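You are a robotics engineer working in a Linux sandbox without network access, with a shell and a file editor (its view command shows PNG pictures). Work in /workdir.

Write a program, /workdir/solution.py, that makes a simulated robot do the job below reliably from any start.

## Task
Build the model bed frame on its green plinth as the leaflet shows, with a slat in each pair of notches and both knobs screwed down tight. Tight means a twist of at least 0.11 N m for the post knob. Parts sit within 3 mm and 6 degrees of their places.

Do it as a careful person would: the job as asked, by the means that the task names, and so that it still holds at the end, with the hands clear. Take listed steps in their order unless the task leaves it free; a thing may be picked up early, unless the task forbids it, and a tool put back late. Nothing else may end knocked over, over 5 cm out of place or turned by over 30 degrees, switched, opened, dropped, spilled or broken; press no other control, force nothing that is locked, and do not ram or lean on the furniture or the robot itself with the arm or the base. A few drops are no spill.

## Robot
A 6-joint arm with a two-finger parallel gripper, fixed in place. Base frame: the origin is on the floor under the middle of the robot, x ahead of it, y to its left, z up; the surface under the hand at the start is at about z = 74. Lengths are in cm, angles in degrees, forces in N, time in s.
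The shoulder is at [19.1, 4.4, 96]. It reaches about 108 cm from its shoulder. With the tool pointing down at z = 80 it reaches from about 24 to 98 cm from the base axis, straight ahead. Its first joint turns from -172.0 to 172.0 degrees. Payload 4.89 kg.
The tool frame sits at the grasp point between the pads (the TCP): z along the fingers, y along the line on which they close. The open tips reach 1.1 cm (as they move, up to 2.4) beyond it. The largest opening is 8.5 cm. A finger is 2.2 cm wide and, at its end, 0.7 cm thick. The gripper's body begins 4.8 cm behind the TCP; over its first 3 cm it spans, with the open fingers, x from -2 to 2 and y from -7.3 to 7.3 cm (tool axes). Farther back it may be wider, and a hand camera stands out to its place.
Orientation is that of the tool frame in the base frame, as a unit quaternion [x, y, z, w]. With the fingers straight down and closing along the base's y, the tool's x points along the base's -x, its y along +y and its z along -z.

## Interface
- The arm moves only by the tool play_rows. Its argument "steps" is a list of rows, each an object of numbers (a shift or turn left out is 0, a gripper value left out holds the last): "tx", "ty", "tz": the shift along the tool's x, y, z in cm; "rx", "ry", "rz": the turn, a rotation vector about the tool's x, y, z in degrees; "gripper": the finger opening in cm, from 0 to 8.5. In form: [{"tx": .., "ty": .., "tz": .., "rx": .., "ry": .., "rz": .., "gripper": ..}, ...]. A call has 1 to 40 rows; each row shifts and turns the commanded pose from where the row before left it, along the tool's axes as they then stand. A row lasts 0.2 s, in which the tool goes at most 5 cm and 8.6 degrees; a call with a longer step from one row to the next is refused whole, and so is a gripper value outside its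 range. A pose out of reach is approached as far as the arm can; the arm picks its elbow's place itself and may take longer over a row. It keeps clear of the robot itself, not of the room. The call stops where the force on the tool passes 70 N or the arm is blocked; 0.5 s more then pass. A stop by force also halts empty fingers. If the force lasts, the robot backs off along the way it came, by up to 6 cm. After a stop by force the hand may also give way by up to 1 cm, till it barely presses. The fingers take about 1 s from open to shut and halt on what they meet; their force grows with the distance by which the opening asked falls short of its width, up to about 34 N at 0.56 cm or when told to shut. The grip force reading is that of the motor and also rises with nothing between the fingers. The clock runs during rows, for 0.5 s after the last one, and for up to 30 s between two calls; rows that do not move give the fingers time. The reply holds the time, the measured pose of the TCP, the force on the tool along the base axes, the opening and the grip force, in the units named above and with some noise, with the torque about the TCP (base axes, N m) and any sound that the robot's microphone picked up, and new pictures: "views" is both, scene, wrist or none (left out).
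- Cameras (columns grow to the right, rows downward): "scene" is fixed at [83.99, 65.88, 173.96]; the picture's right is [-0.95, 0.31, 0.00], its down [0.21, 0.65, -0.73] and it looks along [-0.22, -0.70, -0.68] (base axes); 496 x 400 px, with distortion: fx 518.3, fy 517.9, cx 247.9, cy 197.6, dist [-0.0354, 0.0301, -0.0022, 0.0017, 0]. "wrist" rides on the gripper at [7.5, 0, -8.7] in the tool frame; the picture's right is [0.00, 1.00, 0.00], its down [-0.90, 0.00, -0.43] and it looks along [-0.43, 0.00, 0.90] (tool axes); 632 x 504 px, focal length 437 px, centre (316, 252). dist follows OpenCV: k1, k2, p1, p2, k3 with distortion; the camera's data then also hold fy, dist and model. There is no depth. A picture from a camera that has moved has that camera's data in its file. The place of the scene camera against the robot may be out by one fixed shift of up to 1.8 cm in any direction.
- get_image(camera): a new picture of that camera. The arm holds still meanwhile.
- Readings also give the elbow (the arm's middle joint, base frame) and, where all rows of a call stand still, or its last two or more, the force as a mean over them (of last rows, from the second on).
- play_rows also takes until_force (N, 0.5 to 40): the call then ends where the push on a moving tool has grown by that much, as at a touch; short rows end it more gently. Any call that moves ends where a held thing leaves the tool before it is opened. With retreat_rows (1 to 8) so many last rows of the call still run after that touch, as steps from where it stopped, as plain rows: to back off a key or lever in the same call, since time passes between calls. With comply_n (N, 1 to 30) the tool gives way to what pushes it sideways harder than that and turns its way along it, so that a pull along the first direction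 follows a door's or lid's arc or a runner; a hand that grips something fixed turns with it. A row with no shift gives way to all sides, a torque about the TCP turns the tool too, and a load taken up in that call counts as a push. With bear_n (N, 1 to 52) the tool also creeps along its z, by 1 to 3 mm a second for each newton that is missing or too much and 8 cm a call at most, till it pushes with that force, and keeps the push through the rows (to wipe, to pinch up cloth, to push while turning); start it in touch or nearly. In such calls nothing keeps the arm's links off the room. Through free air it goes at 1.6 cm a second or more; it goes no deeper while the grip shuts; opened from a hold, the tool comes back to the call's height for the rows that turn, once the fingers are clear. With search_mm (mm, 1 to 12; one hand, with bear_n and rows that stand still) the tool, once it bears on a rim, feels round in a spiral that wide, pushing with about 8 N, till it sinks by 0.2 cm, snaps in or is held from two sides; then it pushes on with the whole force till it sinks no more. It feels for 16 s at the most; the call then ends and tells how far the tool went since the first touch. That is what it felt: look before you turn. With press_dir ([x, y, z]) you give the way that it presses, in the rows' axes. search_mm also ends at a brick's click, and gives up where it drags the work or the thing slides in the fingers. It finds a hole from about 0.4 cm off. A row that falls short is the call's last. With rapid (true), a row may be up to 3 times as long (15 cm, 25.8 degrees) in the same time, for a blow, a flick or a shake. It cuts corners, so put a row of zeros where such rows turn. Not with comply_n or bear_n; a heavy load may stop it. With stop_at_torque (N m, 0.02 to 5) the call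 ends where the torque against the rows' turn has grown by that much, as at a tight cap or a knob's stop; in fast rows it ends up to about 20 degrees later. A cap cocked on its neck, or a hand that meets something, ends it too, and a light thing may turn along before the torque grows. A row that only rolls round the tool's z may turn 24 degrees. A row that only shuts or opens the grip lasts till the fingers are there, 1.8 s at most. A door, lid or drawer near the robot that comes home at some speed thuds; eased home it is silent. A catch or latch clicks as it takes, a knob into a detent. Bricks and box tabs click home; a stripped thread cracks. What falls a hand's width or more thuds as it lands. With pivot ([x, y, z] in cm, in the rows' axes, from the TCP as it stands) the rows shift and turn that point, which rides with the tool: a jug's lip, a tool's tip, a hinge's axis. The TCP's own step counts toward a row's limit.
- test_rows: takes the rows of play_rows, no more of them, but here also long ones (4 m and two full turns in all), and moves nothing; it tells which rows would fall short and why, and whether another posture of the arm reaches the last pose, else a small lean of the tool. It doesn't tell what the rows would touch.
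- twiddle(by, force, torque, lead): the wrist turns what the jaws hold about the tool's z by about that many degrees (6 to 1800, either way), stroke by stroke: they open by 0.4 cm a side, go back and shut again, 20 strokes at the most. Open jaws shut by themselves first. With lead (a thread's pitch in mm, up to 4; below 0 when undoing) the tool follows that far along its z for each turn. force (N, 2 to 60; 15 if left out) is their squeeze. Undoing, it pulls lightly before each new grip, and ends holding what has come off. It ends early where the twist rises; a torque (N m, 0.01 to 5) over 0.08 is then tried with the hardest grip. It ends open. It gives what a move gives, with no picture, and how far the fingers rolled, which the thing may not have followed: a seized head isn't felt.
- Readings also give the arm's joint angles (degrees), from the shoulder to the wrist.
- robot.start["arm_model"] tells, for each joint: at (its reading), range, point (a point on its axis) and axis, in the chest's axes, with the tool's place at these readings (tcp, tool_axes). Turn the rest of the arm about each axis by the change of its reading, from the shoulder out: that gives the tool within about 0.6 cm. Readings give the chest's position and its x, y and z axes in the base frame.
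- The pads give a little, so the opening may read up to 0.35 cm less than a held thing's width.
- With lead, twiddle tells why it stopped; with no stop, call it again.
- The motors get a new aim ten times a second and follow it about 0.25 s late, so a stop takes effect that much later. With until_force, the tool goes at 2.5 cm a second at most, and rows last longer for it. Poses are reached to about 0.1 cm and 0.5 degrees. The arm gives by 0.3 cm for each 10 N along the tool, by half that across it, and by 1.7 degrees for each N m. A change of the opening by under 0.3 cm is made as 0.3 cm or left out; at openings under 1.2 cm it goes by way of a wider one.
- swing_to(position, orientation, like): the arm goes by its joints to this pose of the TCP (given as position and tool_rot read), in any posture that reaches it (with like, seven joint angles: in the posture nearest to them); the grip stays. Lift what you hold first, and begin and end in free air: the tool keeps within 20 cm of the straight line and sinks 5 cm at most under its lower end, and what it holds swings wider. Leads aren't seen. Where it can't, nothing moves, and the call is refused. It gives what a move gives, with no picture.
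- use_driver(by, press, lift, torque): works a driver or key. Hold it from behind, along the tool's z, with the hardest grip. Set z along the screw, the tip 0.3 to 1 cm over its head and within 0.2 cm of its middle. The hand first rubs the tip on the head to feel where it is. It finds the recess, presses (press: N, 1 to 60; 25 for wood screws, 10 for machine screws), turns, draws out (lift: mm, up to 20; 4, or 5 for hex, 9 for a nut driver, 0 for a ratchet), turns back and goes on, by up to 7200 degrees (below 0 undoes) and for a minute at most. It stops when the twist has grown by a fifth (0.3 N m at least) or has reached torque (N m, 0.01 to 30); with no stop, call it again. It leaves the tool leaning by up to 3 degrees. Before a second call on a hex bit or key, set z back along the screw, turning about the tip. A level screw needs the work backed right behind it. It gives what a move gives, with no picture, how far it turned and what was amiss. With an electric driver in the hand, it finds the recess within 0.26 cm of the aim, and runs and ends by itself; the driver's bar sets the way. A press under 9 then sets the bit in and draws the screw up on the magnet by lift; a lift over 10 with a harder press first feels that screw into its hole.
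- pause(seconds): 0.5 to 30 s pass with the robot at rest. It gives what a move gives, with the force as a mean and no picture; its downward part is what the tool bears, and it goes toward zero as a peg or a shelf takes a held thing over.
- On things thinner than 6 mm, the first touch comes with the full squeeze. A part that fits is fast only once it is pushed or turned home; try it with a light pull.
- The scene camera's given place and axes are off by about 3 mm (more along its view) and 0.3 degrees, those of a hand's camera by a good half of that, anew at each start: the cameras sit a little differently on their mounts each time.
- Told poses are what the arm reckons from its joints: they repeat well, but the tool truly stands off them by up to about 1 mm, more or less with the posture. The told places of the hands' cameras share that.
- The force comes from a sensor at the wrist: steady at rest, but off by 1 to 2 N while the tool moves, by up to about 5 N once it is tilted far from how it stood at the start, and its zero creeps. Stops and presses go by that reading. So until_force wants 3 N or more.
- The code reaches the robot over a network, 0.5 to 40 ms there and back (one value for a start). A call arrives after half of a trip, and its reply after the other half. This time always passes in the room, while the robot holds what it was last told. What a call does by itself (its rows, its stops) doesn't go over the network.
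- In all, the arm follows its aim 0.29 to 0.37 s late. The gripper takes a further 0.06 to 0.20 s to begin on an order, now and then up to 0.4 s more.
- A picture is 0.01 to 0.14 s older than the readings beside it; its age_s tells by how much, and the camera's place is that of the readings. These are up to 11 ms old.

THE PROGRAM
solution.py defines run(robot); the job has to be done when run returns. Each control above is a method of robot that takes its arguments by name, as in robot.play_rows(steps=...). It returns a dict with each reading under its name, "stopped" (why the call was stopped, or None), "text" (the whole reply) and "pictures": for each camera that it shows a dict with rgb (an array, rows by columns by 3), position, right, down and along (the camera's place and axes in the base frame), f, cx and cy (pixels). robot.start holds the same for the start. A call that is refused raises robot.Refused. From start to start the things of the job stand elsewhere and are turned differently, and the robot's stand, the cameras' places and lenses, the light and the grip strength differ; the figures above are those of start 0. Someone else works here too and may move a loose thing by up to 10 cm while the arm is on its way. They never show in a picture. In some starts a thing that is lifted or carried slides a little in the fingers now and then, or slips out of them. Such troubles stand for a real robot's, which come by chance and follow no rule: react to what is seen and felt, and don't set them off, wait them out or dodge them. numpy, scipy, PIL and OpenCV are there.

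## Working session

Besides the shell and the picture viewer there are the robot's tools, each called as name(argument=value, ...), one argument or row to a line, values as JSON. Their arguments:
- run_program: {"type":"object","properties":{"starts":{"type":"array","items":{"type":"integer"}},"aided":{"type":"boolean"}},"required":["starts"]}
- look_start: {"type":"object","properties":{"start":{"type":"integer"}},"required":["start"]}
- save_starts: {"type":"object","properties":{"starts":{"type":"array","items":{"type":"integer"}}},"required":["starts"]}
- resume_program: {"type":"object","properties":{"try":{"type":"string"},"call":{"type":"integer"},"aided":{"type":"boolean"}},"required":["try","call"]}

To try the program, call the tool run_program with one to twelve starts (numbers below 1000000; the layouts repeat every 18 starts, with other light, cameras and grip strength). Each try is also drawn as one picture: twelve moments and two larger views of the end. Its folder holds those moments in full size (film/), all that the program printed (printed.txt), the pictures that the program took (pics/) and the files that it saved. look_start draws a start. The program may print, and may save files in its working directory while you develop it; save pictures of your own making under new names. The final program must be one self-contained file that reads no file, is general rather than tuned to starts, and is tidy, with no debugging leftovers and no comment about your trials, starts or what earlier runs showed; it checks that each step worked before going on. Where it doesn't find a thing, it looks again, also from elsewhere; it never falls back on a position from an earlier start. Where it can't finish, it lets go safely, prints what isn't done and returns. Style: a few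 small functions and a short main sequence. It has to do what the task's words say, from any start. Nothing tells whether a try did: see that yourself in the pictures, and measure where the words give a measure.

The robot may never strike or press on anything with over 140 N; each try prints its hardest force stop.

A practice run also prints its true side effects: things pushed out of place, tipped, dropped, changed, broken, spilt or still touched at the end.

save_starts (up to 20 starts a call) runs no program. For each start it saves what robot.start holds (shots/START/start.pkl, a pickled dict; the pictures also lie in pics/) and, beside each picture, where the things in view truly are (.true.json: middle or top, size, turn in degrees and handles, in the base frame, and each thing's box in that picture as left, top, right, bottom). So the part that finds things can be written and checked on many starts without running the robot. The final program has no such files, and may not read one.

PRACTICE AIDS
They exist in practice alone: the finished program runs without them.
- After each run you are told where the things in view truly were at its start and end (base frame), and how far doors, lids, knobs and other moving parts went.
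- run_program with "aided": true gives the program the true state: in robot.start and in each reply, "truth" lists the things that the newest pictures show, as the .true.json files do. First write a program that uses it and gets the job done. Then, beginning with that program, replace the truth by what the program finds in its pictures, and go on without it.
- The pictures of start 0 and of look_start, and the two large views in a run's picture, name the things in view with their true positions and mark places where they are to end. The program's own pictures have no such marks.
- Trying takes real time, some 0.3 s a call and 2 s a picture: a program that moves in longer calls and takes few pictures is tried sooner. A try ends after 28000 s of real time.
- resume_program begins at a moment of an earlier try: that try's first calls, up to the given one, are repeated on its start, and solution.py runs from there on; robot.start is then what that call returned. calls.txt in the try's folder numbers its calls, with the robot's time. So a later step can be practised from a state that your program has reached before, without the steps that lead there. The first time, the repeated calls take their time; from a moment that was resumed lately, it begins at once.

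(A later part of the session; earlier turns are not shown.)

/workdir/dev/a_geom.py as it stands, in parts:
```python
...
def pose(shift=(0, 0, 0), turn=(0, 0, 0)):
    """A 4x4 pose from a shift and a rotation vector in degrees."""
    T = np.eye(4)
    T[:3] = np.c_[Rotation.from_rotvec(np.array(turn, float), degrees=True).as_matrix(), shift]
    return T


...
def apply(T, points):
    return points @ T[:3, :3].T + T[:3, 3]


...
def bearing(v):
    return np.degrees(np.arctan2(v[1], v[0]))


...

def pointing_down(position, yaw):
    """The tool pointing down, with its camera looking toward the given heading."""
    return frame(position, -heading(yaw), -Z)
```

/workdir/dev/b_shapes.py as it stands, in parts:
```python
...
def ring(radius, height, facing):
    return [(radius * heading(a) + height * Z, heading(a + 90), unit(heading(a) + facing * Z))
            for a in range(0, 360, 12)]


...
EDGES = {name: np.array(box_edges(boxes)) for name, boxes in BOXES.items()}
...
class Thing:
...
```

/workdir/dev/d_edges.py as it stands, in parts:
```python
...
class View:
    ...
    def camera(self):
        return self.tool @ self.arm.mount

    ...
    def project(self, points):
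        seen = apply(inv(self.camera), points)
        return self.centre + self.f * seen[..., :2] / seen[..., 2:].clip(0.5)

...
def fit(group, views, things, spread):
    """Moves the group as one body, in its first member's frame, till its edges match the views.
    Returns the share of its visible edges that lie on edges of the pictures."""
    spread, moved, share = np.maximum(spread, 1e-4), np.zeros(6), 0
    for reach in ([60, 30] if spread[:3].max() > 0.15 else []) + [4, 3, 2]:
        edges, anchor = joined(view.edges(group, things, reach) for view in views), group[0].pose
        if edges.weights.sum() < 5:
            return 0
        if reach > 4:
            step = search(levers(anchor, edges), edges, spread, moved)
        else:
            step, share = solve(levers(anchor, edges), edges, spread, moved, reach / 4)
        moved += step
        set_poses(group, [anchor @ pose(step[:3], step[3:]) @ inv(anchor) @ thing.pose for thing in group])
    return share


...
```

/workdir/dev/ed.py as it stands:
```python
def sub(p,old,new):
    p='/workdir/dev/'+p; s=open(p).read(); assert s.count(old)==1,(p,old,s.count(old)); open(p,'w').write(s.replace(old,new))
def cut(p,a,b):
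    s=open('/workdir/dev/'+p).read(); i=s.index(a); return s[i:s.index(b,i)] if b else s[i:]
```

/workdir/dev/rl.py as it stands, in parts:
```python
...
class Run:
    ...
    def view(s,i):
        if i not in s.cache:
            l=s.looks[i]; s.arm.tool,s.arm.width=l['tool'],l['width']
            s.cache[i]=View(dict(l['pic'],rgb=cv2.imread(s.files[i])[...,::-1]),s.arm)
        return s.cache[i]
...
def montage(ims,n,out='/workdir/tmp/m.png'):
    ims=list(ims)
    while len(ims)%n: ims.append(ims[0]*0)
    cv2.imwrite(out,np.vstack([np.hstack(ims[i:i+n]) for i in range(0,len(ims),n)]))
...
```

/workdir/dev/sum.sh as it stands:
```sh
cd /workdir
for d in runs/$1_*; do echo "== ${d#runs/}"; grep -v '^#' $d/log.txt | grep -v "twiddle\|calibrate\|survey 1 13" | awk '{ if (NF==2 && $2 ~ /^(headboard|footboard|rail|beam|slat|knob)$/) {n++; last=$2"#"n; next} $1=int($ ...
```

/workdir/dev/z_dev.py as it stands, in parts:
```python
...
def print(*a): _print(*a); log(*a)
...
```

run_program(
  starts=[72,73,74,75,76,77,78,79,80,81,82,83],
  aided=true,
)

```text
start 72: the program ran to its end; ended at 1253 s after 357 calls; force stops 0; side effects: none; picture: runs/023_start72/film.png
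truly, at the start (base frame, cm): model plinth middle [60.9, -37.0, 74.9], turned -49.0 degrees; model headboard middle [91.3, -9.7, 80.8], turned -128.0 degrees; model footboard middle [39.0, -41.1, 77.6], turned -121.0 degrees; side rail middle [78.0, -22.6, 75.5], turned 137.0 degrees; side rail middle [82.9, -18.3, 75.5], turned 126.0 degrees; center beam middle [48.4, -22.0, 74.8], turned -139.0 degrees; bed slat middle [23.8, -42.6, 74.4], turned 92.0 degrees; bed slat middle [27.2, -66.6, 74.4], turned -138.0 degrees; bed slat middle [38.3, -23.6, 74.4], turned -45.0 degrees; bed slat middle [51.6, -56.6, 74.4], turned 63.0 degrees; bed slat middle [39.3, -69.2, 74.4], turned -138.0 degrees; bed slat middle [29.9, -53.1, 74.4], turned -30.0 degrees; post knob middle [71.5, 1.5, 75.4], turned 132.0 degrees; post knob middle [80.2, 0.0, 75.4], turned -129.0 degrees
truly, at the end (base frame, cm): model plinth middle [60.9, -37.0, 74.9], turned -49.0 degrees; model headboard middle [53.2, -28.1, 81.8], turned -49.0 degrees; model footboard middle [68.6, -45.9, 78.6], turned 131.0 degrees; side rail middle [55.2, -41.9, 79.5], turned -49.0 degrees; side rail middle [66.6, -32.2, 79.5], turned 131.0 degrees; center beam middle [60.9, -37.0, 78.4], turned 131.0 degrees; bed slat middle [57.6, -33.2, 79.6], turned 130.0 degrees; bed slat middle [62.0, -38.3, 79.6], turned -50.0 degrees; bed slat middle [55.4, -30.6, 79.6], turned 130.0 degrees; bed slat middle [64.2, -40.9, 79.6], turned -50.0 degrees; bed slat middle [66.5, -43.5, 79.6], turned -50.0 degrees; bed slat middle [59.8, -35.7, 79.6], turned 130.0 degrees; post knob middle [46.7, -32.8, 89.0], turned 86.0 degrees; post knob middle [58.8, -22.3, 89.0], turned -176.0 degrees
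Trouble: the footboard slipped out.
The bed is built.

start 73: the program ran to its end; ended at 1371 s after 398 calls; force stops 0; side effects: none; picture: runs/023_start73/film.png
truly, at the start (base frame, cm): model plinth middle [64.9, -32.2, 74.9], turned 142.0 degrees; model headboard middle [91.3, -20.5, 80.8], turned -142.0 degrees; model footboard middle [43.8, -45.4, 77.6], turned 138.0 degrees; side rail middle [74.6, -17.2, 75.5], turned 136.0 degrees; side rail middle [95.5, -5.4, 75.5], turned 146.0 degrees; center beam middle [46.0, -20.5, 74.8], turned -147.0 degrees; bed slat middle [35.3, -40.0, 74.4], turned 126.0 degrees; bed slat middle [27.9, -47.1, 74.4], turned 45.0 degrees; bed slat middle [28.4, -57.0, 74.4], turned -140.0 degrees; bed slat middle [43.0, -67.4, 74.4], turned 46.0 degrees; bed slat middle [51.6, -55.5, 74.4], turned 47.0 degrees; bed slat middle [19.6, -61.5, 74.4], turned -158.0 degrees; post knob middle [64.8, 2.9, 75.4], turned -154.0 degrees; post knob middle [62.3, -3.0, 75.4], turned -154.0 degrees
truly, at the end (base frame, cm): model plinth middle [64.9, -32.2, 74.9], turned 142.0 degrees; model headboard middle [55.6, -25.0, 81.8], turned -37.0 degrees; model footboard middle [74.3, -39.4, 78.6], turned 142.0 degrees; side rail middle [60.3, -38.1, 79.5], turned -38.0 degrees; side rail middle [69.6, -26.3, 79.5], turned 142.0 degrees; center beam middle [64.9, -32.1, 78.4], turned 142.0 degrees; bed slat middle [58.2, -27.0, 79.6], turned -38.0 degrees; bed slat middle [60.9, -29.1, 79.6], turned 142.0 degrees; bed slat middle [63.6, -31.2, 79.6], turned 142.0 degrees; bed slat middle [71.7, -37.4, 79.6], turned -38.0 degrees; bed slat middle [69.0, -35.3, 79.6], turned -38.0 degrees; bed slat middle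 [66.3, -33.3, 79.6], turned 142.0 degrees; post knob middle [59.9, -18.2, 89.0], turned 172.0 degrees; post knob middle [50.2, -30.9, 89.0], turned 172.0 degrees
Trouble: the slat slipped out.
Trouble: the slat has been moved.
The bed is built.

start 74: the program ran to its end; ended at 1138 s after 330 calls; force stops 0; side effects: none; picture: runs/023_start74/film.png
truly, at the start (base frame, cm): model plinth middle [71.3, -44.3, 74.9], turned 139.0 degrees; model headboard middle [100.2, -27.3, 80.8], turned -134.0 degrees; model footboard middle [49.9, -54.0, 77.6], turned -113.0 degrees; side rail middle [81.0, -31.2, 75.5], turned 130.0 degrees; side rail middle [87.6, -30.2, 75.5], turned 138.0 degrees; center beam middle [62.2, -23.1, 74.8], turned -136.0 degrees; bed slat middle [41.2, -58.5, 74.4], turned -129.0 degrees; bed slat middle [28.2, -73.5, 74.4], turned -138.0 degrees; bed slat middle [30.5, -66.2, 74.4], turned -110.0 degrees; bed slat middle [67.7, -72.8, 74.4], turned 51.0 degrees; bed slat middle [53.5, -75.9, 74.4], turned -108.0 degrees; bed slat middle [37.4, -60.9, 74.4], turned -136.0 degrees; post knob middle [91.5, -15.8, 75.4], turned -1.0 degrees; post knob middle [88.2, -5.4, 75.4], turned -119.0 degrees
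truly, at the end (base frame, cm): model plinth middle [71.3, -44.3, 74.9], turned 139.0 degrees; model headboard middle [62.4, -36.6, 81.8], turned -41.0 degrees; model footboard middle [80.2, -52.1, 78.6], turned 139.0 degrees; side rail middle [66.3, -50.0, 79.5], turned -41.0 degrees; side rail middle [76.2, -38.7, 79.5], turned 139.0 degrees; center beam middle [71.3, -44.3, 78.4], turned -41.0 degrees; bed slat middle [67.5, -41.0, 79.6], turned 139.0 degrees; bed slat middle [72.6, -45.5, 79.6], turned 139.0 degrees; bed slat middle [70.0, -43.3, 79.6], turned -41.0 degrees; bed slat middle [77.7, -49.9, 79.6], turned -41.0 degrees; bed slat middle [75.1, -47.7, 79.6], turned 139.0 degrees; bed slat middle [64.9, -38.8, 79.6], turned 139.0 degrees; post knob middle [67.1, -30.1, 89.0], turned -40.0 degrees; post knob middle [56.6, -42.2, 89.0], turned -156.0 degrees
The bed is built.

start 75: the program ran to its end; ended at 2275 s after 795 calls; force stops 0; side effects: none; picture: runs/023_start75/film.png
truly, at the start (base frame, cm): model plinth middle [66.1, -34.0, 74.9], turned -136.0 degrees; model headboard middle [93.6, -4.2, 80.8], turned 9.0 degrees; model footboard middle [51.8, -47.2, 77.6], turned 45.0 degrees; side rail middle [77.3, -16.8, 75.5], turned 141.0 degrees; side rail middle [79.5, -10.0, 75.5], turned -41.0 degrees; center beam middle [52.1, -21.7, 74.8], turned -134.0 degrees; bed slat middle [41.8, -46.4, 74.4], turned 38.0 degrees; bed slat middle [55.8, -24.1, 74.4], turned 142.0 degrees; bed slat middle [31.6, -48.9, 74.4], turned -124.0 degrees; bed slat middle [60.0, -61.5, 74.4], turned 145.0 degrees; bed slat middle [50.3, -75.7, 74.4], turned 72.0 degrees; bed slat middle [44.7, -64.9, 74.4], turned 120.0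 degrees; post knob middle [89.8, -20.4, 75.4], turned -130.0 degrees; post knob middle [80.0, 3.6, 75.4], turned -89.0 degrees
truly, at the end (base frame, cm): model plinth middle [66.1, -34.0, 74.9], turned -136.0 degrees; model headboard middle [57.6, -42.2, 81.8], turned 44.0 degrees; model footboard middle [74.6, -25.8, 78.6], turned -136.0 degrees; side rail middle [71.3, -39.5, 79.5], turned 44.0 degrees; side rail middle [61.0, -28.5, 79.5], turned -136.0 degrees; center beam middle [66.2, -33.9, 78.4], turned -136.0 degrees; bed slat middle [64.9, -35.2, 79.6], turned 43.0 degrees; bed slat middle [62.5, -37.5, 79.6], turned -137.0 degrees; bed slat middle [60.0, -39.9, 79.6], turned -137.0 degrees; bed slat middle [69.8, -30.5, 79.6], turned 43.0 degrees; bed slat middle [72.3, -28.1, 79.6], turned -137.0 degrees; bed slat middle [67.4, -32.8, 79.6], turned 44.0 degrees; post knob middle [39.3, -39.3, 75.4], turned -172.0 degrees; post knob middle [62.7, -48.4, 89.0], turned -36.0 degrees
Trouble: the rail has been moved.
Trouble: the knob slipped out.
Trouble: the knob has shifted in the fingers.
Trouble: no knob is in sight that can be put in.
Trouble: no knob is in sight that can be put in.
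Trouble: no knob is in sight that can be put in.
Trouble: no knob is in sight that can be put in.
Trouble: the knob isn't where it was.
Trouble: no knob is in sight that can be put in.
Trouble: no knob is in sight that can be put in.
Trouble: no knob is in sight that can be put in.
Trouble: no knob is in sight that can be put in.
Not done: knob.

start 76: the program ran to its end; ended at 1144 s after 334 calls; force stops 0; side effects: none; picture: runs/023_start76/film.png
truly, at the start (base frame, cm): model plinth middle [62.6, -29.9, 74.9], turned -128.0 degrees; model headboard middle [99.3, -13.3, 80.8], turned -94.0 degrees; model footboard middle [46.7, -51.4, 77.6], turned 100.0 degrees; side rail middle [75.7, -15.5, 75.5], turned 134.0 degrees; side rail middle [83.4, -14.2, 75.5], turned -40.0 degrees; center beam middle [41.4, -28.5, 74.8], turned -133.0 degrees; bed slat middle [29.8, -45.2, 74.4], turned 55.0 degrees; bed slat middle [45.8, -66.5, 74.4], turned -130.0 degrees; bed slat middle [26.9, -49.8, 74.4], turned -131.0 degrees; bed slat middle [37.6, -69.9, 74.4], turned -111.0 degrees; bed slat middle [54.7, -60.0, 74.4], turned -52.0 degrees; bed slat middle [19.2, -56.3, 74.4], turned 70.0 degrees; post knob middle [83.1, -2.5, 75.4], turned 148.0 degrees; post knob middle [75.1, -0.8, 75.4], turned -125.0 degrees
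truly, at the end (base frame, cm): model plinth middle [62.6, -29.9, 74.9], turned -128.0 degrees; model headboard middle [55.4, -39.2, 81.8], turned 52.0 degrees; model footboard middle [69.8, -20.6, 78.6], turned -128.0 degrees; side rail middle [68.5, -34.5, 79.5], turned 52.0 degrees; side rail middle [56.7, -25.3, 79.5], turned -128.0 degrees; center beam middle [62.6, -29.9, 78.4], turned -128.0 degrees; bed slat middle [57.4, -36.6, 79.6], turned 52.0 degrees; bed slat middle [65.7, -25.9, 79.6], turned -128.0 degrees; bed slat middle [59.5, -34.0, 79.6], turned -128.0 degrees; bed slat middle [63.6, -28.6, 79.6], turned 52.0 degrees; bed slat middle [67.8, -23.2, 79.6], turned -128.0 degrees; bed slat middle [61.6, -31.2, 79.6], turned -128.0 degrees; post knob middle [48.6, -34.9, 89.0], turned -155.0 degrees; post knob middle [61.3, -44.7, 89.0], turned -70.0 degrees
The bed is built.

start 77: the program ran to its end; ended at 1595 s after 591 calls; force stops 0; side effects: none; picture: runs/023_start77/film.png
truly, at the start (base frame, cm): model plinth middle [65.0, -45.6, 74.9], turned -125.0 degrees; model headboard middle [98.5, -18.2, 80.8], turned -134.0 degrees; model footboard middle [52.4, -70.2, 77.6], turned -140.0 degrees; side rail middle [80.1, -12.3, 75.5], turned -127.0 degrees; side rail middle [83.9, -34.4, 75.5], turned 128.0 degrees; center beam middle [53.3, -35.3, 74.8], turned -135.0 degrees; bed slat middle [38.0, -58.3, 74.4], turned -130.0 degrees; bed slat middle [30.4, -64.0, 74.4], turned -118.0 degrees; bed slat middle [22.2, -74.8, 74.4], turned 48.0 degrees; bed slat middle [69.3, -68.0, 74.4], turned -30.0 degrees; bed slat middle [36.0, -78.8, 74.4], turned -139.0 degrees; bed slat middle [64.5, -86.8, 74.4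], turned 168.0 degrees; post knob middle [83.5, -18.9, 75.4], turned -53.0 degrees; post knob middle [63.3, -21.9, 75.4], turned -56.0 degrees
truly, at the end (base frame, cm): model plinth middle [65.0, -45.6, 74.9], turned -125.0 degrees; model headboard middle [71.8, -35.9, 81.8], turned -125.0 degrees; model footboard middle [58.3, -55.2, 78.6], turned 55.0 degrees; side rail middle [58.9, -41.3, 79.5], turned -125.0 degrees; side rail middle [71.3, -49.9, 79.5], turned 55.0 degrees; center beam middle [65.1, -45.6, 78.4], turned 55.0 degrees; bed slat middle [70.0, -38.6, 79.6], turned -125.0 degrees; bed slat middle [68.0, -41.4, 79.6], turned 55.0 degrees; bed slat middle [66.1, -44.2, 79.6], turned 55.0 degrees; bed slat middle [62.2, -49.8, 79.6], turned 55.0 degrees; bed slat middle [64.2, -47.0, 79.6], turned -125.0 degrees; bed slat middle [66.8, -87.6, 74.4], turned 163.0 degrees; post knob middle [83.5, -18.9, 75.4], turned -53.0 degrees; post knob middle [63.3, -21.9, 75.4], turned -56.0 degrees
Trouble: the slat isn't in the fingers.
Trouble: the slat isn't in the fingers.
Trouble: the slat isn't in the fingers.
Trouble: no slat is in sight that can be put in.
Trouble: no slat is in sight that can be put in.
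Trouble: no slat is in sight that can be put in.
Trouble: no slat is in sight that can be put in.
Trouble: no slat is in sight that can be put in.
Trouble: no slat is in sight that can be put in.
Trouble: no slat is in sight that can be put in.
Trouble: no slat is in sight that can be put in.
Trouble: no slat is in sight that can be put in.
Not done: slat, knob, knob.

start 78: the program ran to its end; ended at 1131 s after 325 calls; force stops 0; side effects: none; picture: runs/023_start78/film.png
truly, at the start (base frame, cm): model plinth middle [65.4, -35.9, 74.9], turned 133.0 degrees; model headboard middle [98.1, -14.2, 80.8], turned -172.0 degrees; model footboard middle [50.3, -55.1, 77.6], turned 28.0 degrees; side rail middle [77.0, -24.3, 75.5], turned 140.0 degrees; side rail middle [81.1, -20.0, 75.5], turned 142.0 degrees; center beam middle [46.7, -26.2, 74.8], turned 56.0 degrees; bed slat middle [34.6, -50.5, 74.4], turned -136.0 degrees; bed slat middle [35.5, -60.4, 74.4], turned -137.0 degrees; bed slat middle [24.3, -72.1, 74.4], turned 74.0 degrees; bed slat middle [56.0, -77.2, 74.4], turned 105.0 degrees; bed slat middle [29.7, -61.9, 74.4], turned 47.0 degrees; bed slat middle [44.0, -68.1, 74.4], turned -47.0 degrees; post knob middle [71.5, -6.1, 75.4], turned 40.0 degrees; post knob middle [64.8, -12.0, 75.4], turned 151.0 degrees
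truly, at the end (base frame, cm): model plinth middle [65.4, -35.9, 74.9], turned 133.0 degrees; model headboard middle [57.3, -27.3, 81.8], turned -47.0 degrees; model footboard middle [73.4, -44.6, 78.6], turned 133.0 degrees; side rail middle [59.9, -41.0, 79.5], turned -47.0 degrees; side rail middle [70.9, -30.9, 79.5], turned 133.0 degrees; center beam middle [65.3, -35.9, 78.4], turned 133.0 degrees; bed slat middle [59.6, -29.7, 79.6], turned 132.0 degrees; bed slat middle [64.3, -34.7, 79.6], turned 133.0 degrees; bed slat middle [66.6, -37.2, 79.6], turned 133.0 degrees; bed slat middle [71.1, -42.2, 79.6], turned -48.0 degrees; bed slat middle [61.9, -32.2, 79.6], turned 133.0 degrees; bed slat middle [68.9, -39.7, 79.6], turned -47.0 degrees; post knob middle [62.7, -21.3, 89.0], turned -7.0 degrees; post knob middle [51.0, -32.2, 89.0], turned 103.0 degrees
The bed is built.

start 79: the program ran to its end; ended at 1249 s after 353 calls; force stops 0; side effects: none; picture: runs/023_start79/film.png
truly, at the start (base frame, cm): model plinth middle [68.7, -41.5, 74.9], turned 137.0 degrees; model headboard middle [88.2, -1.7, 80.8], turned 79.0 degrees; model footboard middle [58.2, -55.6, 77.6], turned 41.0 degrees; side rail middle [81.1, -23.1, 75.5], turned 134.0 degrees; side rail middle [93.7, -26.4, 75.5], turned 119.0 degrees; center beam middle [75.2, -26.3, 74.8], turned -44.0 degrees; bed slat middle [52.5, -26.2, 74.4], turned 139.0 degrees; bed slat middle [28.1, -62.4, 74.4], turned -139.0 degrees; bed slat middle [38.6, -53.0, 74.4], turned -123.0 degrees; bed slat middle [53.3, -58.5, 74.4], turned 51.0 degrees; bed slat middle [53.8, -65.4, 74.4], turned -138.0 degrees; bed slat middle [54.3, -82.3, 74.4], turned -146.0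 degrees; post knob middle [77.2, -12.9, 75.4], turned -164.0 degrees; post knob middle [69.1, -9.2, 75.4], turned -69.0 degrees
truly, at the end (base frame, cm): model plinth middle [68.7, -41.5, 74.9], turned 137.0 degrees; model headboard middle [60.1, -33.5, 81.8], turned -43.0 degrees; model footboard middle [77.3, -49.6, 78.6], turned 137.0 degrees; side rail middle [63.5, -47.0, 79.5], turned -43.0 degrees; side rail middle [73.8, -36.1, 79.5], turned 137.0 degrees; center beam middle [68.7, -41.5, 78.4], turned -43.0 degrees; bed slat middle [62.5, -35.7, 79.6], turned -43.0 degrees; bed slat middle [67.4, -40.4, 79.6], turned -43.0 degrees; bed slat middle [65.0, -38.0, 79.6], turned -43.0 degrees; bed slat middle [69.9, -42.7, 79.6], turned 136.0 degrees; bed slat middle [72.4, -45.0, 79.6], turned -43.0 degrees; bed slat middle [74.9, -47.3, 79.6], turned -43.0 degrees; post knob middle [65.1, -27.1, 89.0], turned 155.0 degrees; post knob middle [54.2, -38.8, 89.0], turned -113.0 degrees
Trouble: the fingers met something at the beam.
The bed is built.

start 80: the program ran to its end; ended at 1209 s after 360 calls; force stops 0; side effects: none; picture: runs/023_start80/film.png
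truly, at the start (base frame, cm): model plinth middle [69.2, -24.5, 74.9], turned -47.0 degrees; model headboard middle [95.3, -12.8, 80.8], turned -143.0 degrees; model footboard middle [59.9, -42.4, 77.6], turned 15.0 degrees; side rail middle [97.0, -1.1, 75.5], turned -35.0 degrees; side rail middle [84.7, -15.8, 75.5], turned 131.0 degrees; center beam middle [51.7, -15.1, 74.8], turned -136.0 degrees; bed slat middle [33.9, -35.1, 74.4], turned 102.0 degrees; bed slat middle [20.5, -51.7, 74.4], turned 120.0 degrees; bed slat middle [32.4, -62.8, 74.4], turned 19.0 degrees; bed slat middle [54.8, -52.6, 74.4], turned -139.0 degrees; bed slat middle [40.3, -49.2, 74.4], turned -147.0 degrees; bed slat middle [45.9, -65.5, 74.4], turned -134.0 degrees; post knob middle [79.1, -2.5, 75.4], turned 118.0 degrees; post knob middle [51.2, -10.2, 75.4], turned -32.0 degrees
truly, at the end (base frame, cm): model plinth middle [69.2, -24.5, 74.9], turned -47.0 degrees; model headboard middle [61.2, -15.8, 81.8], turned -47.0 degrees; model footboard middle [77.2, -33.2, 78.6], turned 133.0 degrees; side rail middle [74.7, -19.5, 79.5], turned 133.0 degrees; side rail middle [63.7, -29.6, 79.5], turned -47.0 degrees; center beam middle [69.2, -24.5, 78.4], turned 133.0 degrees; bed slat middle [63.4, -18.3, 79.6], turned 132.0 degrees; bed slat middle [65.7, -20.8, 79.6], turned -47.0 degrees; bed slat middle [70.4, -25.8, 79.6], turned 132.0 degrees; bed slat middle [72.7, -28.3, 79.6], turned 132.0 degrees; bed slat middle [68.1, -23.3, 79.6], turned -48.0 degrees; bed slat middle [74.9, -30.8, 79.6], turned 132.0 degrees; post knob middle [66.6, -9.9, 89.0], turned 71.0 degrees; post knob middle [54.8, -20.7, 89.0], turned -78.0 degrees
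Trouble: the knob has been moved.
The bed is built.

start 81: the program ran to its end; ended at 1477 s after 472 calls; force stops 0; side effects: none; picture: runs/023_start81/film.png
truly, at the start (base frame, cm): model plinth middle [66.7, -30.6, 74.9], turned 42.0 degrees; model headboard middle [92.6, -7.5, 80.8], turned -132.0 degrees; model footboard middle [54.0, -49.5, 77.6], turned 48.0 degrees; side rail middle [101.5, 2.6, 75.5], turned 94.0 degrees; side rail middle [85.8, -16.5, 75.5], turned -47.0 degrees; center beam middle [61.4, -11.4, 74.8], turned -142.0 degrees; bed slat middle [39.3, -39.3, 74.4], turned -167.0 degrees; bed slat middle [34.0, -59.8, 74.4], turned 49.0 degrees; bed slat middle [36.1, -52.9, 74.4], turned -120.0 degrees; bed slat middle [72.8, -46.4, 74.4], turned -56.0 degrees; bed slat middle [46.5, -76.3, 74.4], turned -140.0 degrees; bed slat middle [56.6, -61.1, 74.4], turned -137.0 degrees; post knob middle [73.8, -2.5, 75.4], turned -114.0 degrees; post knob middle [79.1, -0.4, 75.4], turned 52.0 degrees
truly, at the end (base frame, cm): model plinth middle [66.7, -30.6, 74.9], turned 42.0 degrees; model headboard middle [58.0, -38.5, 81.8], turned 42.0 degrees; model footboard middle [75.5, -22.6, 78.6], turned -138.0 degrees; side rail middle [101.5, 2.6, 75.5], turned 94.0 degrees; side rail middle [85.1, -17.2, 74.8], turned -46.0 degrees; center beam middle [61.4, -11.4, 74.8], turned -142.0 degrees; bed slat middle [39.3, -39.3, 74.4], turned -167.0 degrees; bed slat middle [34.0, -59.8, 74.4], turned 49.0 degrees; bed slat middle [36.1, -52.9, 74.4], turned -120.0 degrees; bed slat middle [72.8, -46.4, 74.4], turned -56.0 degrees; bed slat middle [46.5, -76.3, 74.4], turned -140.0 degrees; bed slat middle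 [56.6, -61.1, 74.4], turned -137.0 degrees; post knob middle [73.8, -2.5, 75.4], turned -114.0 degrees; post knob middle [79.1, -0.4, 75.4], turned 52.0 degrees; bed frame leaflet middle [94.1, -56.1, 87.3], turned -134.0 degrees
Trouble: the rail slipped out.
Trouble: the fingers met something at the rail.
Trouble: the fingers met something at the rail.
Trouble: the fingers met something at the rail.
Trouble: the fingers met something at the rail.
Trouble: the fingers met something at the rail.
Trouble: the fingers met something at the rail.
Trouble: the fingers met something at the rail.
Trouble: the fingers met something at the rail.
Trouble: the fingers met something at the rail.
Trouble: the fingers met something at the rail.
Trouble: the fingers met something at the rail.
Not done: rail, rail, beam, slat, slat, slat, slat, slat, slat, knob, knob.

start 82: the program ran to its end; ended at 1227 s after 346 calls; force stops 0; side effects: none; picture: runs/023_start82/film.png
truly, at the start (base frame, cm): model plinth middle [71.0, -24.2, 74.9], turned -36.0 degrees; model headboard middle [95.2, 10.5, 80.8], turned -53.0 degrees; model footboard middle [61.9, -43.5, 77.6], turned 59.0 degrees; side rail middle [78.3, -3.9, 75.5], turned 135.0 degrees; side rail middle [100.3, -10.1, 75.5], turned 121.0 degrees; center beam middle [50.4, -12.4, 74.8], turned -139.0 degrees; bed slat middle [49.3, -29.6, 74.4], turned -146.0 degrees; bed slat middle [52.2, -57.7, 74.4], turned -124.0 degrees; bed slat middle [40.3, -31.9, 74.4], turned -107.0 degrees; bed slat middle [55.5, -46.9, 74.4], turned -138.0 degrees; bed slat middle [62.4, -59.5, 74.4], turned -135.0 degrees; bed slat middle [35.7, -45.4, 74.4], turned 74.0 degrees; post knob middle [81.5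, 5.7, 75.4], turned -171.0 degrees; post knob middle [105.8, -2.4, 75.4], turned 35.0 degrees
truly, at the end (base frame, cm): model plinth middle [71.0, -24.2, 74.9], turned -36.0 degrees; model headboard middle [61.5, -17.2, 81.8], turned -36.0 degrees; model footboard middle [80.6, -31.1, 78.6], turned 144.0 degrees; side rail middle [66.6, -30.2, 79.5], turned -36.0 degrees; side rail middle [75.5, -18.1, 79.5], turned 144.0 degrees; center beam middle [71.0, -24.2, 78.4], turned -36.0 degrees; bed slat middle [66.9, -21.2, 79.6], turned -36.0 degrees; bed slat middle [75.2, -27.2, 79.6], turned -36.0 degrees; bed slat middle [64.1, -19.2, 79.6], turned -36.0 degrees; bed slat middle [72.4, -25.2, 79.6], turned -36.0 degrees; bed slat middle [77.9, -29.1, 79.6], turned -36.0 degrees; bed slat middle [69.7, -23.2, 79.6], turned -36.0 degrees; post knob middle [56.2, -23.3, 89.0], turned 156.0 degrees; post knob middle [65.6, -10.4, 89.0], turned -1.0 degrees
Trouble: the beam has been moved.
The bed is built.

start 83: the program ran to its end; ended at 1156 s after 317 calls; force stops 0; side effects: none; picture: runs/023_start83/film.png
truly, at the start (base frame, cm): model plinth middle [60.7, -34.8, 74.9], turned -136.0 degrees; model headboard middle [77.3, -2.5, 80.8], turned -146.0 degrees; model footboard middle [34.8, -41.4, 77.6], turned 53.0 degrees; side rail middle [75.3, -21.6, 75.5], turned 130.0 degrees; side rail middle [79.0, -14.9, 75.5], turned 128.0 degrees; center beam middle [47.9, -20.6, 74.8], turned -141.0 degrees; bed slat middle [23.6, -63.2, 74.4], turned -132.0 degrees; bed slat middle [17.0, -45.6, 74.4], turned -50.0 degrees; bed slat middle [33.6, -55.0, 74.4], turned 45.0 degrees; bed slat middle [45.1, -53.9, 74.4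], turned 172.0 degrees; bed slat middle [49.3, -62.9, 74.4], turned 134.0 degrees; bed slat middle [32.6, -63.7, 74.4], turned 52.0 degrees; post knob middle [91.5, -6.1, 75.4], turned -97.0 degrees; post knob middle [64.3, -6.4, 75.4], turned 118.0 degrees
truly, at the end (base frame, cm): model plinth middle [60.7, -34.8, 74.9], turned -136.0 degrees; model headboard middle [52.2, -43.0, 81.8], turned 44.0 degrees; model footboard middle [69.2, -26.7, 78.6], turned -136.0 degrees; side rail middle [65.9, -40.2, 79.5], turned 44.0 degrees; side rail middle [55.5, -29.4, 79.5], turned -136.0 degrees; center beam middle [60.7, -34.8, 78.4], turned -136.0 degrees; bed slat middle [59.5, -36.0, 79.6], turned -136.0 degrees; bed slat middle [54.5, -40.7, 79.6], turned 44.0 degrees; bed slat middle [57.0, -38.4, 79.6], turned 44.0 degrees; bed slat middle [61.9, -33.7, 79.6], turned -136.0 degrees; bed slat middle [66.8, -28.9, 79.6], turned 44.0 degrees; bed slat middle [64.4, -31.3, 79.6], turned 44.0 degrees; post knob middle [46.1, -37.8, 89.0], turned -51.0 degrees; post knob middle [57.3, -49.2, 89.0], turned 166.0 degrees; bed frame leaflet middle [78.8, -57.3, 87.3], turned -133.0 degrees
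The bed is built.
```

```bash
cd /workdir; sh dev/sum.sh 023 9 | cut -c1-110; echo; grep -h -B1 -A1 "take slat\|SET DOWN" runs/023_start77/log.txt | tail -22 | cut -c1-150; grep -h "take .* SEATED" runs/023*/log.txt | awk '{print $5,$8}' | sort | awk '{a[$1]=a[$1]" "substr($2,2); n[$1]++} END{for(k in a) print k,n[k],substr(a[k],1,60)}'
```

```text
== 023_start72
[footboard#2] 175 STOP [41.04, -39.76, 84.33] stopped in row 8: the held thing left the tool; the commanded po
177 Trouble: the footboard slipped out.
250 survey 2 12 [ 78.3 -40.8 41.2 112.2]
[knob#14] 1252 The bed is built.
1252 real 1651 s cpu 120
== 023_start73
[slat#7] 460 STOP [37.27, -41.64, 83.83] stopped in row 11: the held thing left the tool; the commanded pose i
463 Trouble: the slat slipped out.
540 survey 7 7 [ 84.1 -40.5 36.4 112.3]
[slat#8] 559 Trouble: the slat has been moved.
639 survey 7 7 [ 37.1 113.5 83.1 -41.5]
[knob#15] 1371 The bed is built.
1371 real 1786 s cpu 134
== 023_start74
[knob#13] 1137 The bed is built.
1137 real 1547 s cpu 99
== 023_start75
[footboard#2] 193 WIGGLE -0.68
[rail#3] 218 Trouble: the rail has been moved.
293 survey 3 11 [ 82.7 -46. 36.8 117.4]
[slat#12] 748 WIGGLE -0.03
[knob#14] 1017 STOP [87.71, -21.42, 81.4] stopped in row 5: the held thing left the tool; the commanded pose i
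1019 Trouble: the knob slipped out.
1101 find knob NONE
1122 survey 13 1 [ 36.4 117.7 82.7 -46.3]
[knob#15] 1148 Trouble: the knob has shifted in the fingers.
== 023_start76
[slat#11] 648 WIGGLE -0.44
651 WIGGLE -0.18
651 down 0.33 NOT IN
663 WIGGLE -0.13
[knob#13] 1143 The bed is built.
1143 real 1596 s cpu 101
== 023_start77
[headboard#1] 147 WIGGLE -0.71
[slat#8] 499 WIGGLE -0.04
502 WIGGLE -0.00
502 down 0.27 NOT IN
514 WIGGLE -0.12
517 WIGGLE -0.07
[slat#9] 546 Trouble: the slat isn't in the fingers.
625 survey 9 5 [ 73.9 -56. 46.5 127.8]
[slat#10] 663 WIGGLE -0.06
== 023_start78
[beam#5] 331 WIGGLE -0.04
334 WIGGLE -0.29
334 down 0.54 NOT IN
348 WIGGLE -0.15
[knob#13] 1130 The bed is built.
1130 real 1599 s cpu 109
== 023_start79
[beam#5] 327 Trouble: the fingers met something at the beam.
408 survey 5 9 [ 83.4 -50.9 36.4 122.3]
[knob#14] 1249 The bed is built.
1249 real 1663 s cpu 132
== 023_start80
[beam#5] 336 WIGGLE 0.00
339 WIGGLE -0.30
339 down 0.61 NOT IN
[knob#13] 902 Trouble: the knob has been moved.
979 survey 13 1 [ 87.5 -41.3 32.1 112.4]
[knob#14] 1208 The bed is built.
1208 real 1632 s cpu 112
== 023_start81
[rail#3] 233 STOP [85.69, -16.73, 82.28] stopped in row 4: the held thing left the tool; the commanded pose is
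235 Trouble: the rail slipped out.
312 survey 3 11 [ 88.8 -45.3 31.6 117.1]
[rail#4] 346 Trouble: the fingers met something at the rail.
423 survey 3 11 [ 31.5 118.7 88. -46.6]
[rail#5] 456 Trouble: the fingers met something at the rail.
533 survey 3 11 [ 88. -45.9 32. 117.3]
[rail#6] 568 Trouble: the fingers met something at the rail.
645 survey 3 11 [ 31.8 118.1 87.7 -46.5]
== 023_start82
[rail#4] 281 WIGGLE -0.50
[beam#5] 313 Trouble: the beam has been moved.
390 survey 5 9 [ 92.8 -41.2 26.8 112.4]
[slat#11] 696 WIGGLE -0.36
[knob#14] 1227 The bed is built.
1227 real 1684 s cpu 114
== 023_start83
[headboard#1] 158 WIGGLE -0.59
[knob#13] 1155 The bed is built.
1155 real 1571 s cpu 101

#  542.9    fit take slat SEATED v58 q0.96 [ 0. -0. -0.] [-0.   0.   0.1] truth [ 0.05  0.01 -0.05] yaw 0.6 tilt 0
   546.6 Trouble: the slat isn't in the fingers.
--
   625.0 slat
#  642.4    fit take slat ROUGHLY v71 q1.00 [ 0.03 -0.03 -0.  ] [ 0.  -0.   0.3] truth [-0.03  0.01 -0.05] yaw -0.1 tilt 0
#  644.6    fit take slat SEATED v72 q0.96 [-0.    0.01 -0.  ] [-0. -0. -0.] truth [-0.03 -0.   -0.05] yaw -0.0 tilt 0
#  653.7    fit line_up slat AS_GRIPPED v73 q1.00 [ 0.1  -0.05 -0.  ] [-0.   0.  -0.2] truth [-0.08  0.08 -0.14] yaw 0.1 tilt 0
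--
   679.0 slat
#  690.3    fit take slat ROUGHLY v76 q0.94 [-0.04 -0.02 -0.  ] [-0.  -0.  -0.2] truth [ 0.13  0.16 -0.05] yaw 0.4 tilt 0
#  692.8    fit take slat SEATED v77 q0.97 [ 0.01  0.02 -0.  ] [-0.  -0.  -0.2] truth [ 0.12  0.14 -0.05] yaw 0.6 tilt 0
#  704.3    fit line_up slat AS_GRIPPED v78 q0.95 [-0.04 -0.05  0.  ] [-0.   0.  -0.3] truth [0.06 0.02 0.08] yaw 0.1 tilt 0
--
   726.9 slat
#  740.0    fit take slat ROUGHLY v81 q0.99 [ 0.14  0.16 -0.  ] [ 0.   0.  -0.8] truth [ 0.07  0.06 -0.05] yaw 0.3 tilt 0
#  742.5    fit take slat SEATED v82 q0.92 [-0.01  0.02  0.  ] [ 0.  0. -0.] truth [ 0.09  0.04 -0.05] yaw 0.4 tilt 0
   745.0    STOP [64.9, -83.23, 77.46] stopped in row 1: the held thing left the tool; the commanded pose is now the measured one
--
   828.8 slat
#  843.2    fit take slat ROUGHLY v95 q0.85 [ 0.23 -0.04 -0.  ] [-0.  -0.  -0.5] truth [-0.02  0.08 -0.05] yaw 0.1 tilt 0
#  852.3    fit take slat SEATED v96 q0.60 [-0.04  0.03 -0.  ] [-0.   0.   0.5] truth [ 0.02  0.05 -0.05] yaw -0.4 tilt 0
   854.8    STOP [66.79, -81.31, 77.47] stopped in row 1: the held thing left the tool; the commanded pose is now the measured one
slat 70  0.00 0.60 0.79 0.85 0.88 0.89 0.92 0.93 0.93 0.93 0.93 0.94
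footboard 13  0.90 0.91 0.92 0.93 0.93 0.93 0.94 0.95 0.96 0.97 0.97 0.97
beam 13  0.04 0.58 0.62 0.68 0.77 0.78 0.79 0.80 0.86 0.87 0.89 0.95
rail 35  0.01 0.59 0.61 0.61 0.62 0.62 0.64 0.64 0.64 0.64 0.67 0.67
knob 22  0.00 0.71 0.80 0.84 0.84 0.86 0.86 0.87 0.87 0.88 0.88 0.89
headboard 12  0.91 0.92 0.92 0.92 0.93 0.93 0.93 0.93 0.94 0.94 0.95 0.96
```

```bash
cd /workdir; awk '/ knob$/{f=1} f' runs/023_start75/log.txt | grep -v "find \|bed_is\|map_table\|NUDGED\|twiddle" | cut -c1-150 | sed -n 8,42p
```

```text
#  804.2    fit tighten plinth AT_REST v88 q0.82 [-0.04  0.05  0.06] [ 0.1 -0.   0.1] 
#  804.2    fit tighten knob ROUGHLY v88 q0.84 [ 0.01  0.02 -0.  ] [ 0.  0. -0.] truth [ 0.08  0.01 -0.02] yaw -82.8 tilt 0
#  996.1    fit confirm plinth AT_REST v90 q0.85 [ 0.09 -0.03 -0.06] [ 0.2 -0.3  0. ] 
#  996.1    fit confirm knob SEATED v90 q0.67 [0.02 0.01 0.  ] [ 0.  0. -0.] truth [0.06 0.1  0.13] yaw -79.9 tilt 0
#  996.1    fit confirm knob ASKEW v90 q0.93 [-0.01  0.1   0.18] [ 0.4  0.8 -0. ] truth [ 0.06  0.02 -0.05] yaw -79.9 tilt 0
   996.1 knob
# 1010.3    fit take knob ROUGHLY v91 q0.89 [0.03 0.09 0.  ] [0. 0. 0.] truth [-0.04  0.1  -0.05] yaw 50.0 tilt 0
# 1012.4    fit take knob SEATED v92 q0.80 [ 0.02  0.01 -0.  ] [ 0.  0. -0.] truth [-0.07  0.09 -0.05] yaw 50.0 tilt 0
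  1017.0    STOP [87.71, -21.42, 81.4] stopped in row 5: the held thing left the tool; the commanded pose is now the measured one
  1019.0 Trouble: the knob slipped out.
  1122.7 survey 13 1 [ 36.4 117.7  82.7 -46.3]
  1122.7 knob
# 1131.3    fit take knob ROUGHLY v109 q0.71 [ 0.1   0.04 -0.  ] [-0.  0. -0.] truth [ 0.51 -0.01 -0.05] yaw 53.0 tilt 140
# 1133.5    fit take knob SEATED v110 q0.71 [-0.03 -0.06 -0.  ] [ 0. -0. -0.] truth [ 0.54  0.05 -0.05] yaw 53.0 tilt 140
# 1148.4    fit line_up knob AS_GRIPPED v111 q0.32 [ 0.01 -0.09 -0.  ] [ 0. -0.  0.] truth [ 0.58  0.15 -0.27] yaw 51.4 tilt 141
# 1148.4    fit line_up knob SLID v111 q0.43 [0.31 0.1  0.08] [0.  0.9 0. ] truth [ 0.26 -0.04 -0.35] yaw 51.4 tilt 141
  1148.4 Trouble: the knob has shifted in the fingers.
  1148.4    SET DOWN [ 38.89 -38.89  74.  ]
  1282.7 survey 13 0 [ 82.5 -46.3  37.  117.7]
  1282.7 knob
  1282.7 Trouble: no knob is in sight that can be put in.
  1404.7 survey 13 0 [ 36.8 118.   82.6 -46.2]
  1404.7 knob
  1404.7 Trouble: no knob is in sight that can be put in.
  1526.3 survey 13 0 [ 83.1 -45.8  36.4 116.9]
  1526.3 knob
  1526.3 Trouble: no knob is in sight that can be put in.
  1648.3 survey 13 0 [ 36.4 117.4  82.7 -46.3]
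  1648.3 knob
  1648.3 Trouble: no knob is in sight that can be put in.
  1770.7 survey 13 1 [ 83.1 -46.   36.6 117.1]
  1770.7 knob
# 1784.6    fit take knob ROUGHLY v212 q0.50 [-0.04  0.02 -0.  ] [ 0. -0. -0.] truth [-0.25  0.39 -0.05] yaw 8.0 tilt 140
  1784.6 Trouble: the knob isn't where it was.
  1902.5 survey 13 0 [ 36.4 117.7  82.7 -46.3]
```

```bash
cd /workdir; cat > tmp/j1.py <<'E'
from rl import *
r=Run('023_start75'); ims=[]
for i in (91,92,109,110,111,212,105,106):
    v=r.view(i); t=[t for t in r.looks[i]['truth'] if 'knob' in t['name'] and (t['centre'][2]<80 or t['tilt']>5)]
    if not t: continue
    t=t[0]; print(i,t); c=v.project(np.array(t['centre'])); s=int(v.f*2.4/norm(v.camera[:3,3]-t['centre']))
    im=cv2.getRectSubPix(v.rgb[...,::-1].clip(0,255).astype(np.uint8),(2*s,2*s),tuple(map(float,c)))
    ims.append(cv2.resize(im,(400,400),interpolation=cv2.INTER_CUBIC))
montage(ims,4)
for run in ('023_start81','022_start56'):
    r=Run(run); print([t for t in r.looks[-1]['truth'] if 'rail' in t['name'] and t['tilt']>5])
E
./py tmp/j1.py
```

```text
91 {'name': 'post knob', 'centre': [89.8, -20.4, 75.4], 'size': [2.5, 2.5, 2.9], 'yaw': -130.0, 'tilt': 0, 'foot_top_z': [74.0, 76.9]}
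92 {'name': 'post knob', 'centre': [89.8, -20.4, 75.4], 'size': [2.5, 2.5, 2.9], 'yaw': -130.0, 'tilt': 0, 'foot_top_z': [74.0, 76.9]}
109 {'name': 'post knob', 'centre': [98.1, -7.4, 75.4], 'size': [2.5, 2.5, 2.9], 'yaw': -127.0, 'tilt': 140, 'foot_top_z': [73.2, 77.7]}
110 {'name': 'post knob', 'centre': [98.1, -7.4, 75.4], 'size': [2.5, 2.5, 2.9], 'yaw': -127.0, 'tilt': 140, 'foot_top_z': [73.2, 77.7]}
111 {'name': 'post knob', 'centre': [52.6, -35.9, 91.4], 'size': [2.5, 2.5, 2.9], 'yaw': -85.0, 'tilt': 141, 'foot_top_z': [89.2, 93.7]}
212 {'name': 'post knob', 'centre': [39.3, -39.3, 75.4], 'size': [2.5, 2.5, 2.9], 'yaw': -172.0, 'tilt': 140, 'foot_top_z': [73.2, 77.7]}
105 {'name': 'post knob', 'centre': [98.1, -7.4, 75.4], 'size': [2.5, 2.5, 2.9], 'yaw': -127.0, 'tilt': 140, 'foot_top_z': [73.2, 77.7]}
106 {'name': 'post knob', 'centre': [98.1, -7.4, 75.4], 'size': [2.5, 2.5, 2.9], 'yaw': -127.0, 'tilt': 140, 'foot_top_z': [73.2, 77.7]}
[{'name': 'side rail', 'centre': [85.0, -17.3, 74.8], 'size': [22.8, 1.7, 3.0], 'yaw': -46.0, 'tilt': 90, 'foot_top_z': [74.0, 75.7]}]
[{'name': 'side rail', 'centre': [92.2, -25.3, 74.8], 'size': [22.8, 1.7, 3.0], 'yaw': 132.0, 'tilt': 127, 'foot_top_z': [73.2, 76.4]}]
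```

View /workdir/tmp/m.png

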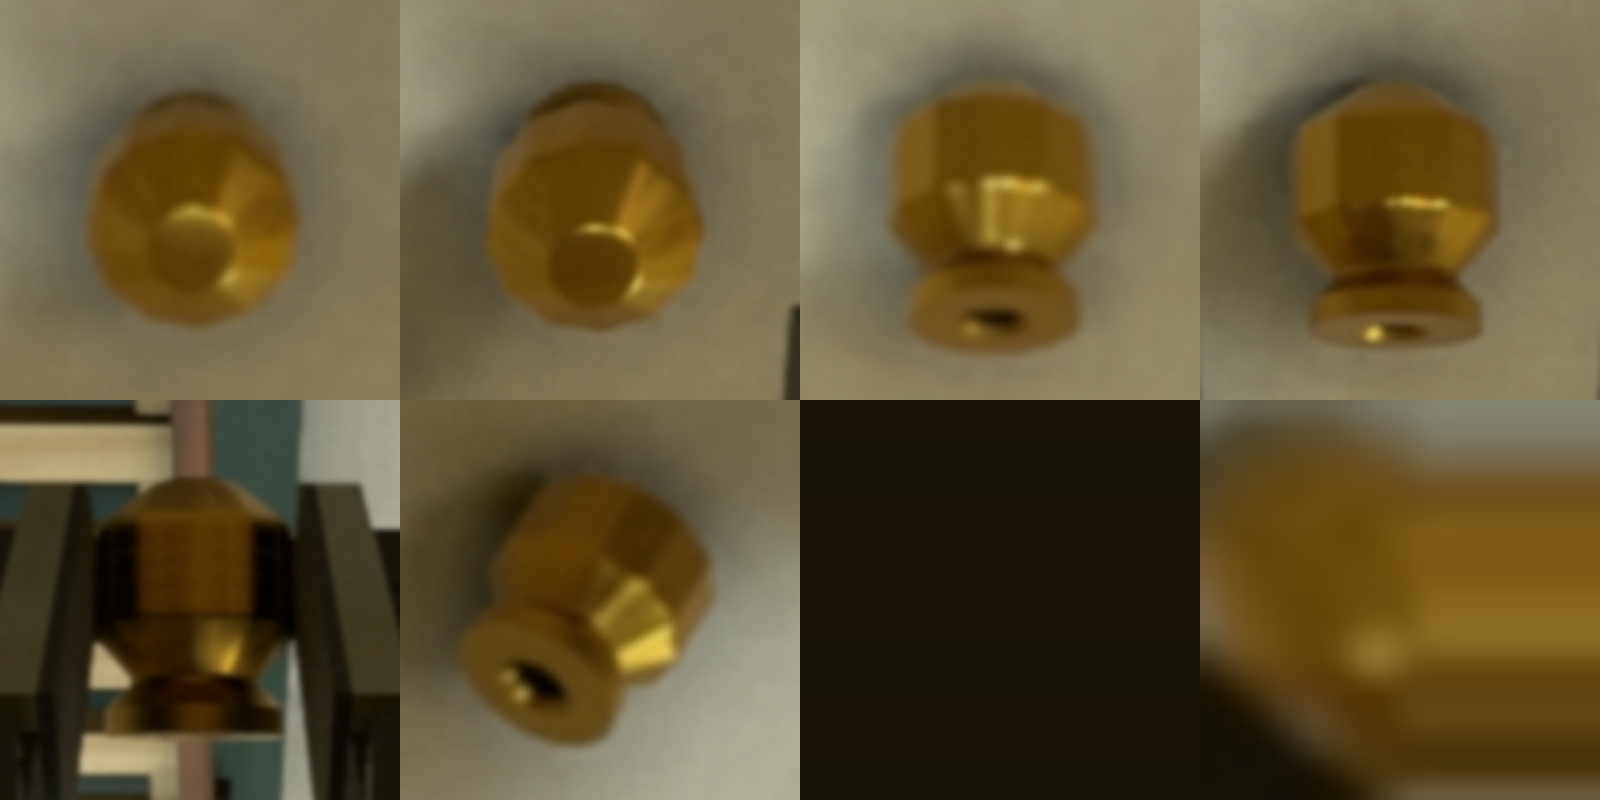

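```bash
cd /workdir; cat > tmp/p1.py <<'E'
from ed import *
sub('a_geom.py','def pointing_down(','''def levelled(T):
    return pose(T[:3, 3], bearing(T[:3, 0]) * Z)


def pointing_down(''')
sub('d_edges.py','''"""Moves the group as one body, in its first member's frame, till''','''"""Moves the group as one body, in its first member's levelled frame, till''')
sub('d_edges.py','for view in views), group[0].pose','for view in views), levelled(group[0].pose)')
E
./py tmp/p1.py
cat > tmp/j2.py <<'E'
from rl import *
import util
L=util.L
base=list(EDGES['knob'])
V={'now':base,'more':base+ring(1.05,0.02,-1)+ring(.3,0,1),'more2':base+ring(1.05,0.02,-1)}
def rest(roll):
    R=pose(turn=roll*X)@pose(-1.45*Z); return pose((0,0,-apply(R,L.EDGES['knob'][:,0])[:,2].min()))@R
r=Run('023_start75')
cases=[([109],(98.1,-7.4)),([110],(98.1,-7.4)),([109,110],(98.1,-7.4)),([212],(39.3,-39.3)),([91],(89.8,-20.4)),([91,92],(89.8,-20.4)),(list(range(93,109)),(98.1,-7.4)),(list(range(4,15)),(89.8,-20.4))]
for nm,E in V.items():
    L.EDGES['knob']=np.array(E); print(nm)
    for vs,c in cases:
        views=[r.view(i) for i in vs]; out=[]
        for roll in (0,90,140,180):
            res=[]
            for yaw in range(0,360 if roll%180 else 1,20):
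                t=Thing('knob',pose((*c,74),yaw*Z)@rest(roll)); q=fit([t],views,[t],(.8,.8,0,0,0,12)); res.append((round(q,2),int(bearing(t.pose[:3,0]))))
            res.sort(reverse=True); out.append((roll,res[0]))
        print('  ',vs[:2],*['%d: %.2f@%d'%(a,*b) for a,b in out])
E
time ./py tmp/j2.py
```

```text
now
   [109] 0: 0.72@0 90: 0.64@122 140: 0.68@-87 180: 0.45@0
   [110] 0: 0.64@0 90: 0.60@-122 140: 0.81@-87 180: 0.44@0
   [109, 110] 0: 0.59@0 90: 0.65@-172 140: 0.77@-88 180: 0.42@0
   [212] 0: 0.48@0 90: 0.66@139 140: 0.73@-135 180: 0.52@0
   [91] 0: 0.89@0 90: 0.60@-37 140: 0.59@98 180: 0.54@0
   [91, 92] 0: 0.83@0 90: 0.52@-155 140: 0.52@68 180: 0.55@0
   [93, 94] 0: 0.65@0 90: 0.76@79 140: 0.71@96 180: 0.59@0
   [4, 5] 0: 0.69@0 90: 0.67@-71 140: 0.62@-43 180: 0.60@0
more
   [109] 0: 0.68@0 90: 0.58@138 140: 0.70@-86 180: 0.48@0
   [110] 0: 0.40@0 90: 0.56@-172 140: 0.82@-89 180: 0.43@0
   [109, 110] 0: 0.59@0 90: 0.55@-174 140: 0.73@-89 180: 0.41@0
   [212] 0: 0.51@0 90: 0.61@-120 140: 0.68@-133 180: 0.55@0
   [91] 0: 0.88@0 90: 0.64@9 140: 0.52@85 180: 0.53@0
   [91, 92] 0: 0.83@0 90: 0.50@138 140: 0.48@88 180: 0.46@0
   [93, 94] 0: 0.60@0 90: 0.69@-95 140: 0.76@-79 180: 0.61@0
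   [4, 5] 0: 0.86@0 90: 0.68@-64 140: 0.66@113 180: 0.63@0
more2
   [109] 0: 0.67@0 90: 0.58@139 140: 0.78@-92 180: 0.43@0
   [110] 0: 0.38@0 90: 0.56@-172 140: 0.83@-90 180: 0.45@0
   [109, 110] 0: 0.59@0 90: 0.55@-174 140: 0.79@-88 180: 0.43@0
   [212] 0: 0.52@0 90: 0.61@-120 140: 0.78@-134 180: 0.50@0
   [91] 0: 0.88@0 90: 0.56@13 140: 0.55@-20 180: 0.36@0
   [91, 92] 0: 0.83@0 90: 0.47@138 140: 0.52@71 180: 0.34@0
   [93, 94] 0: 0.57@0 90: 0.77@79 140: 0.74@-92 180: 0.55@0
   [4, 5] 0: 0.85@0 90: 0.68@-64 140: 0.63@116 180: 0.62@0
real	1m11.984s
user	1m11.539s
sys	0m0.420s
```

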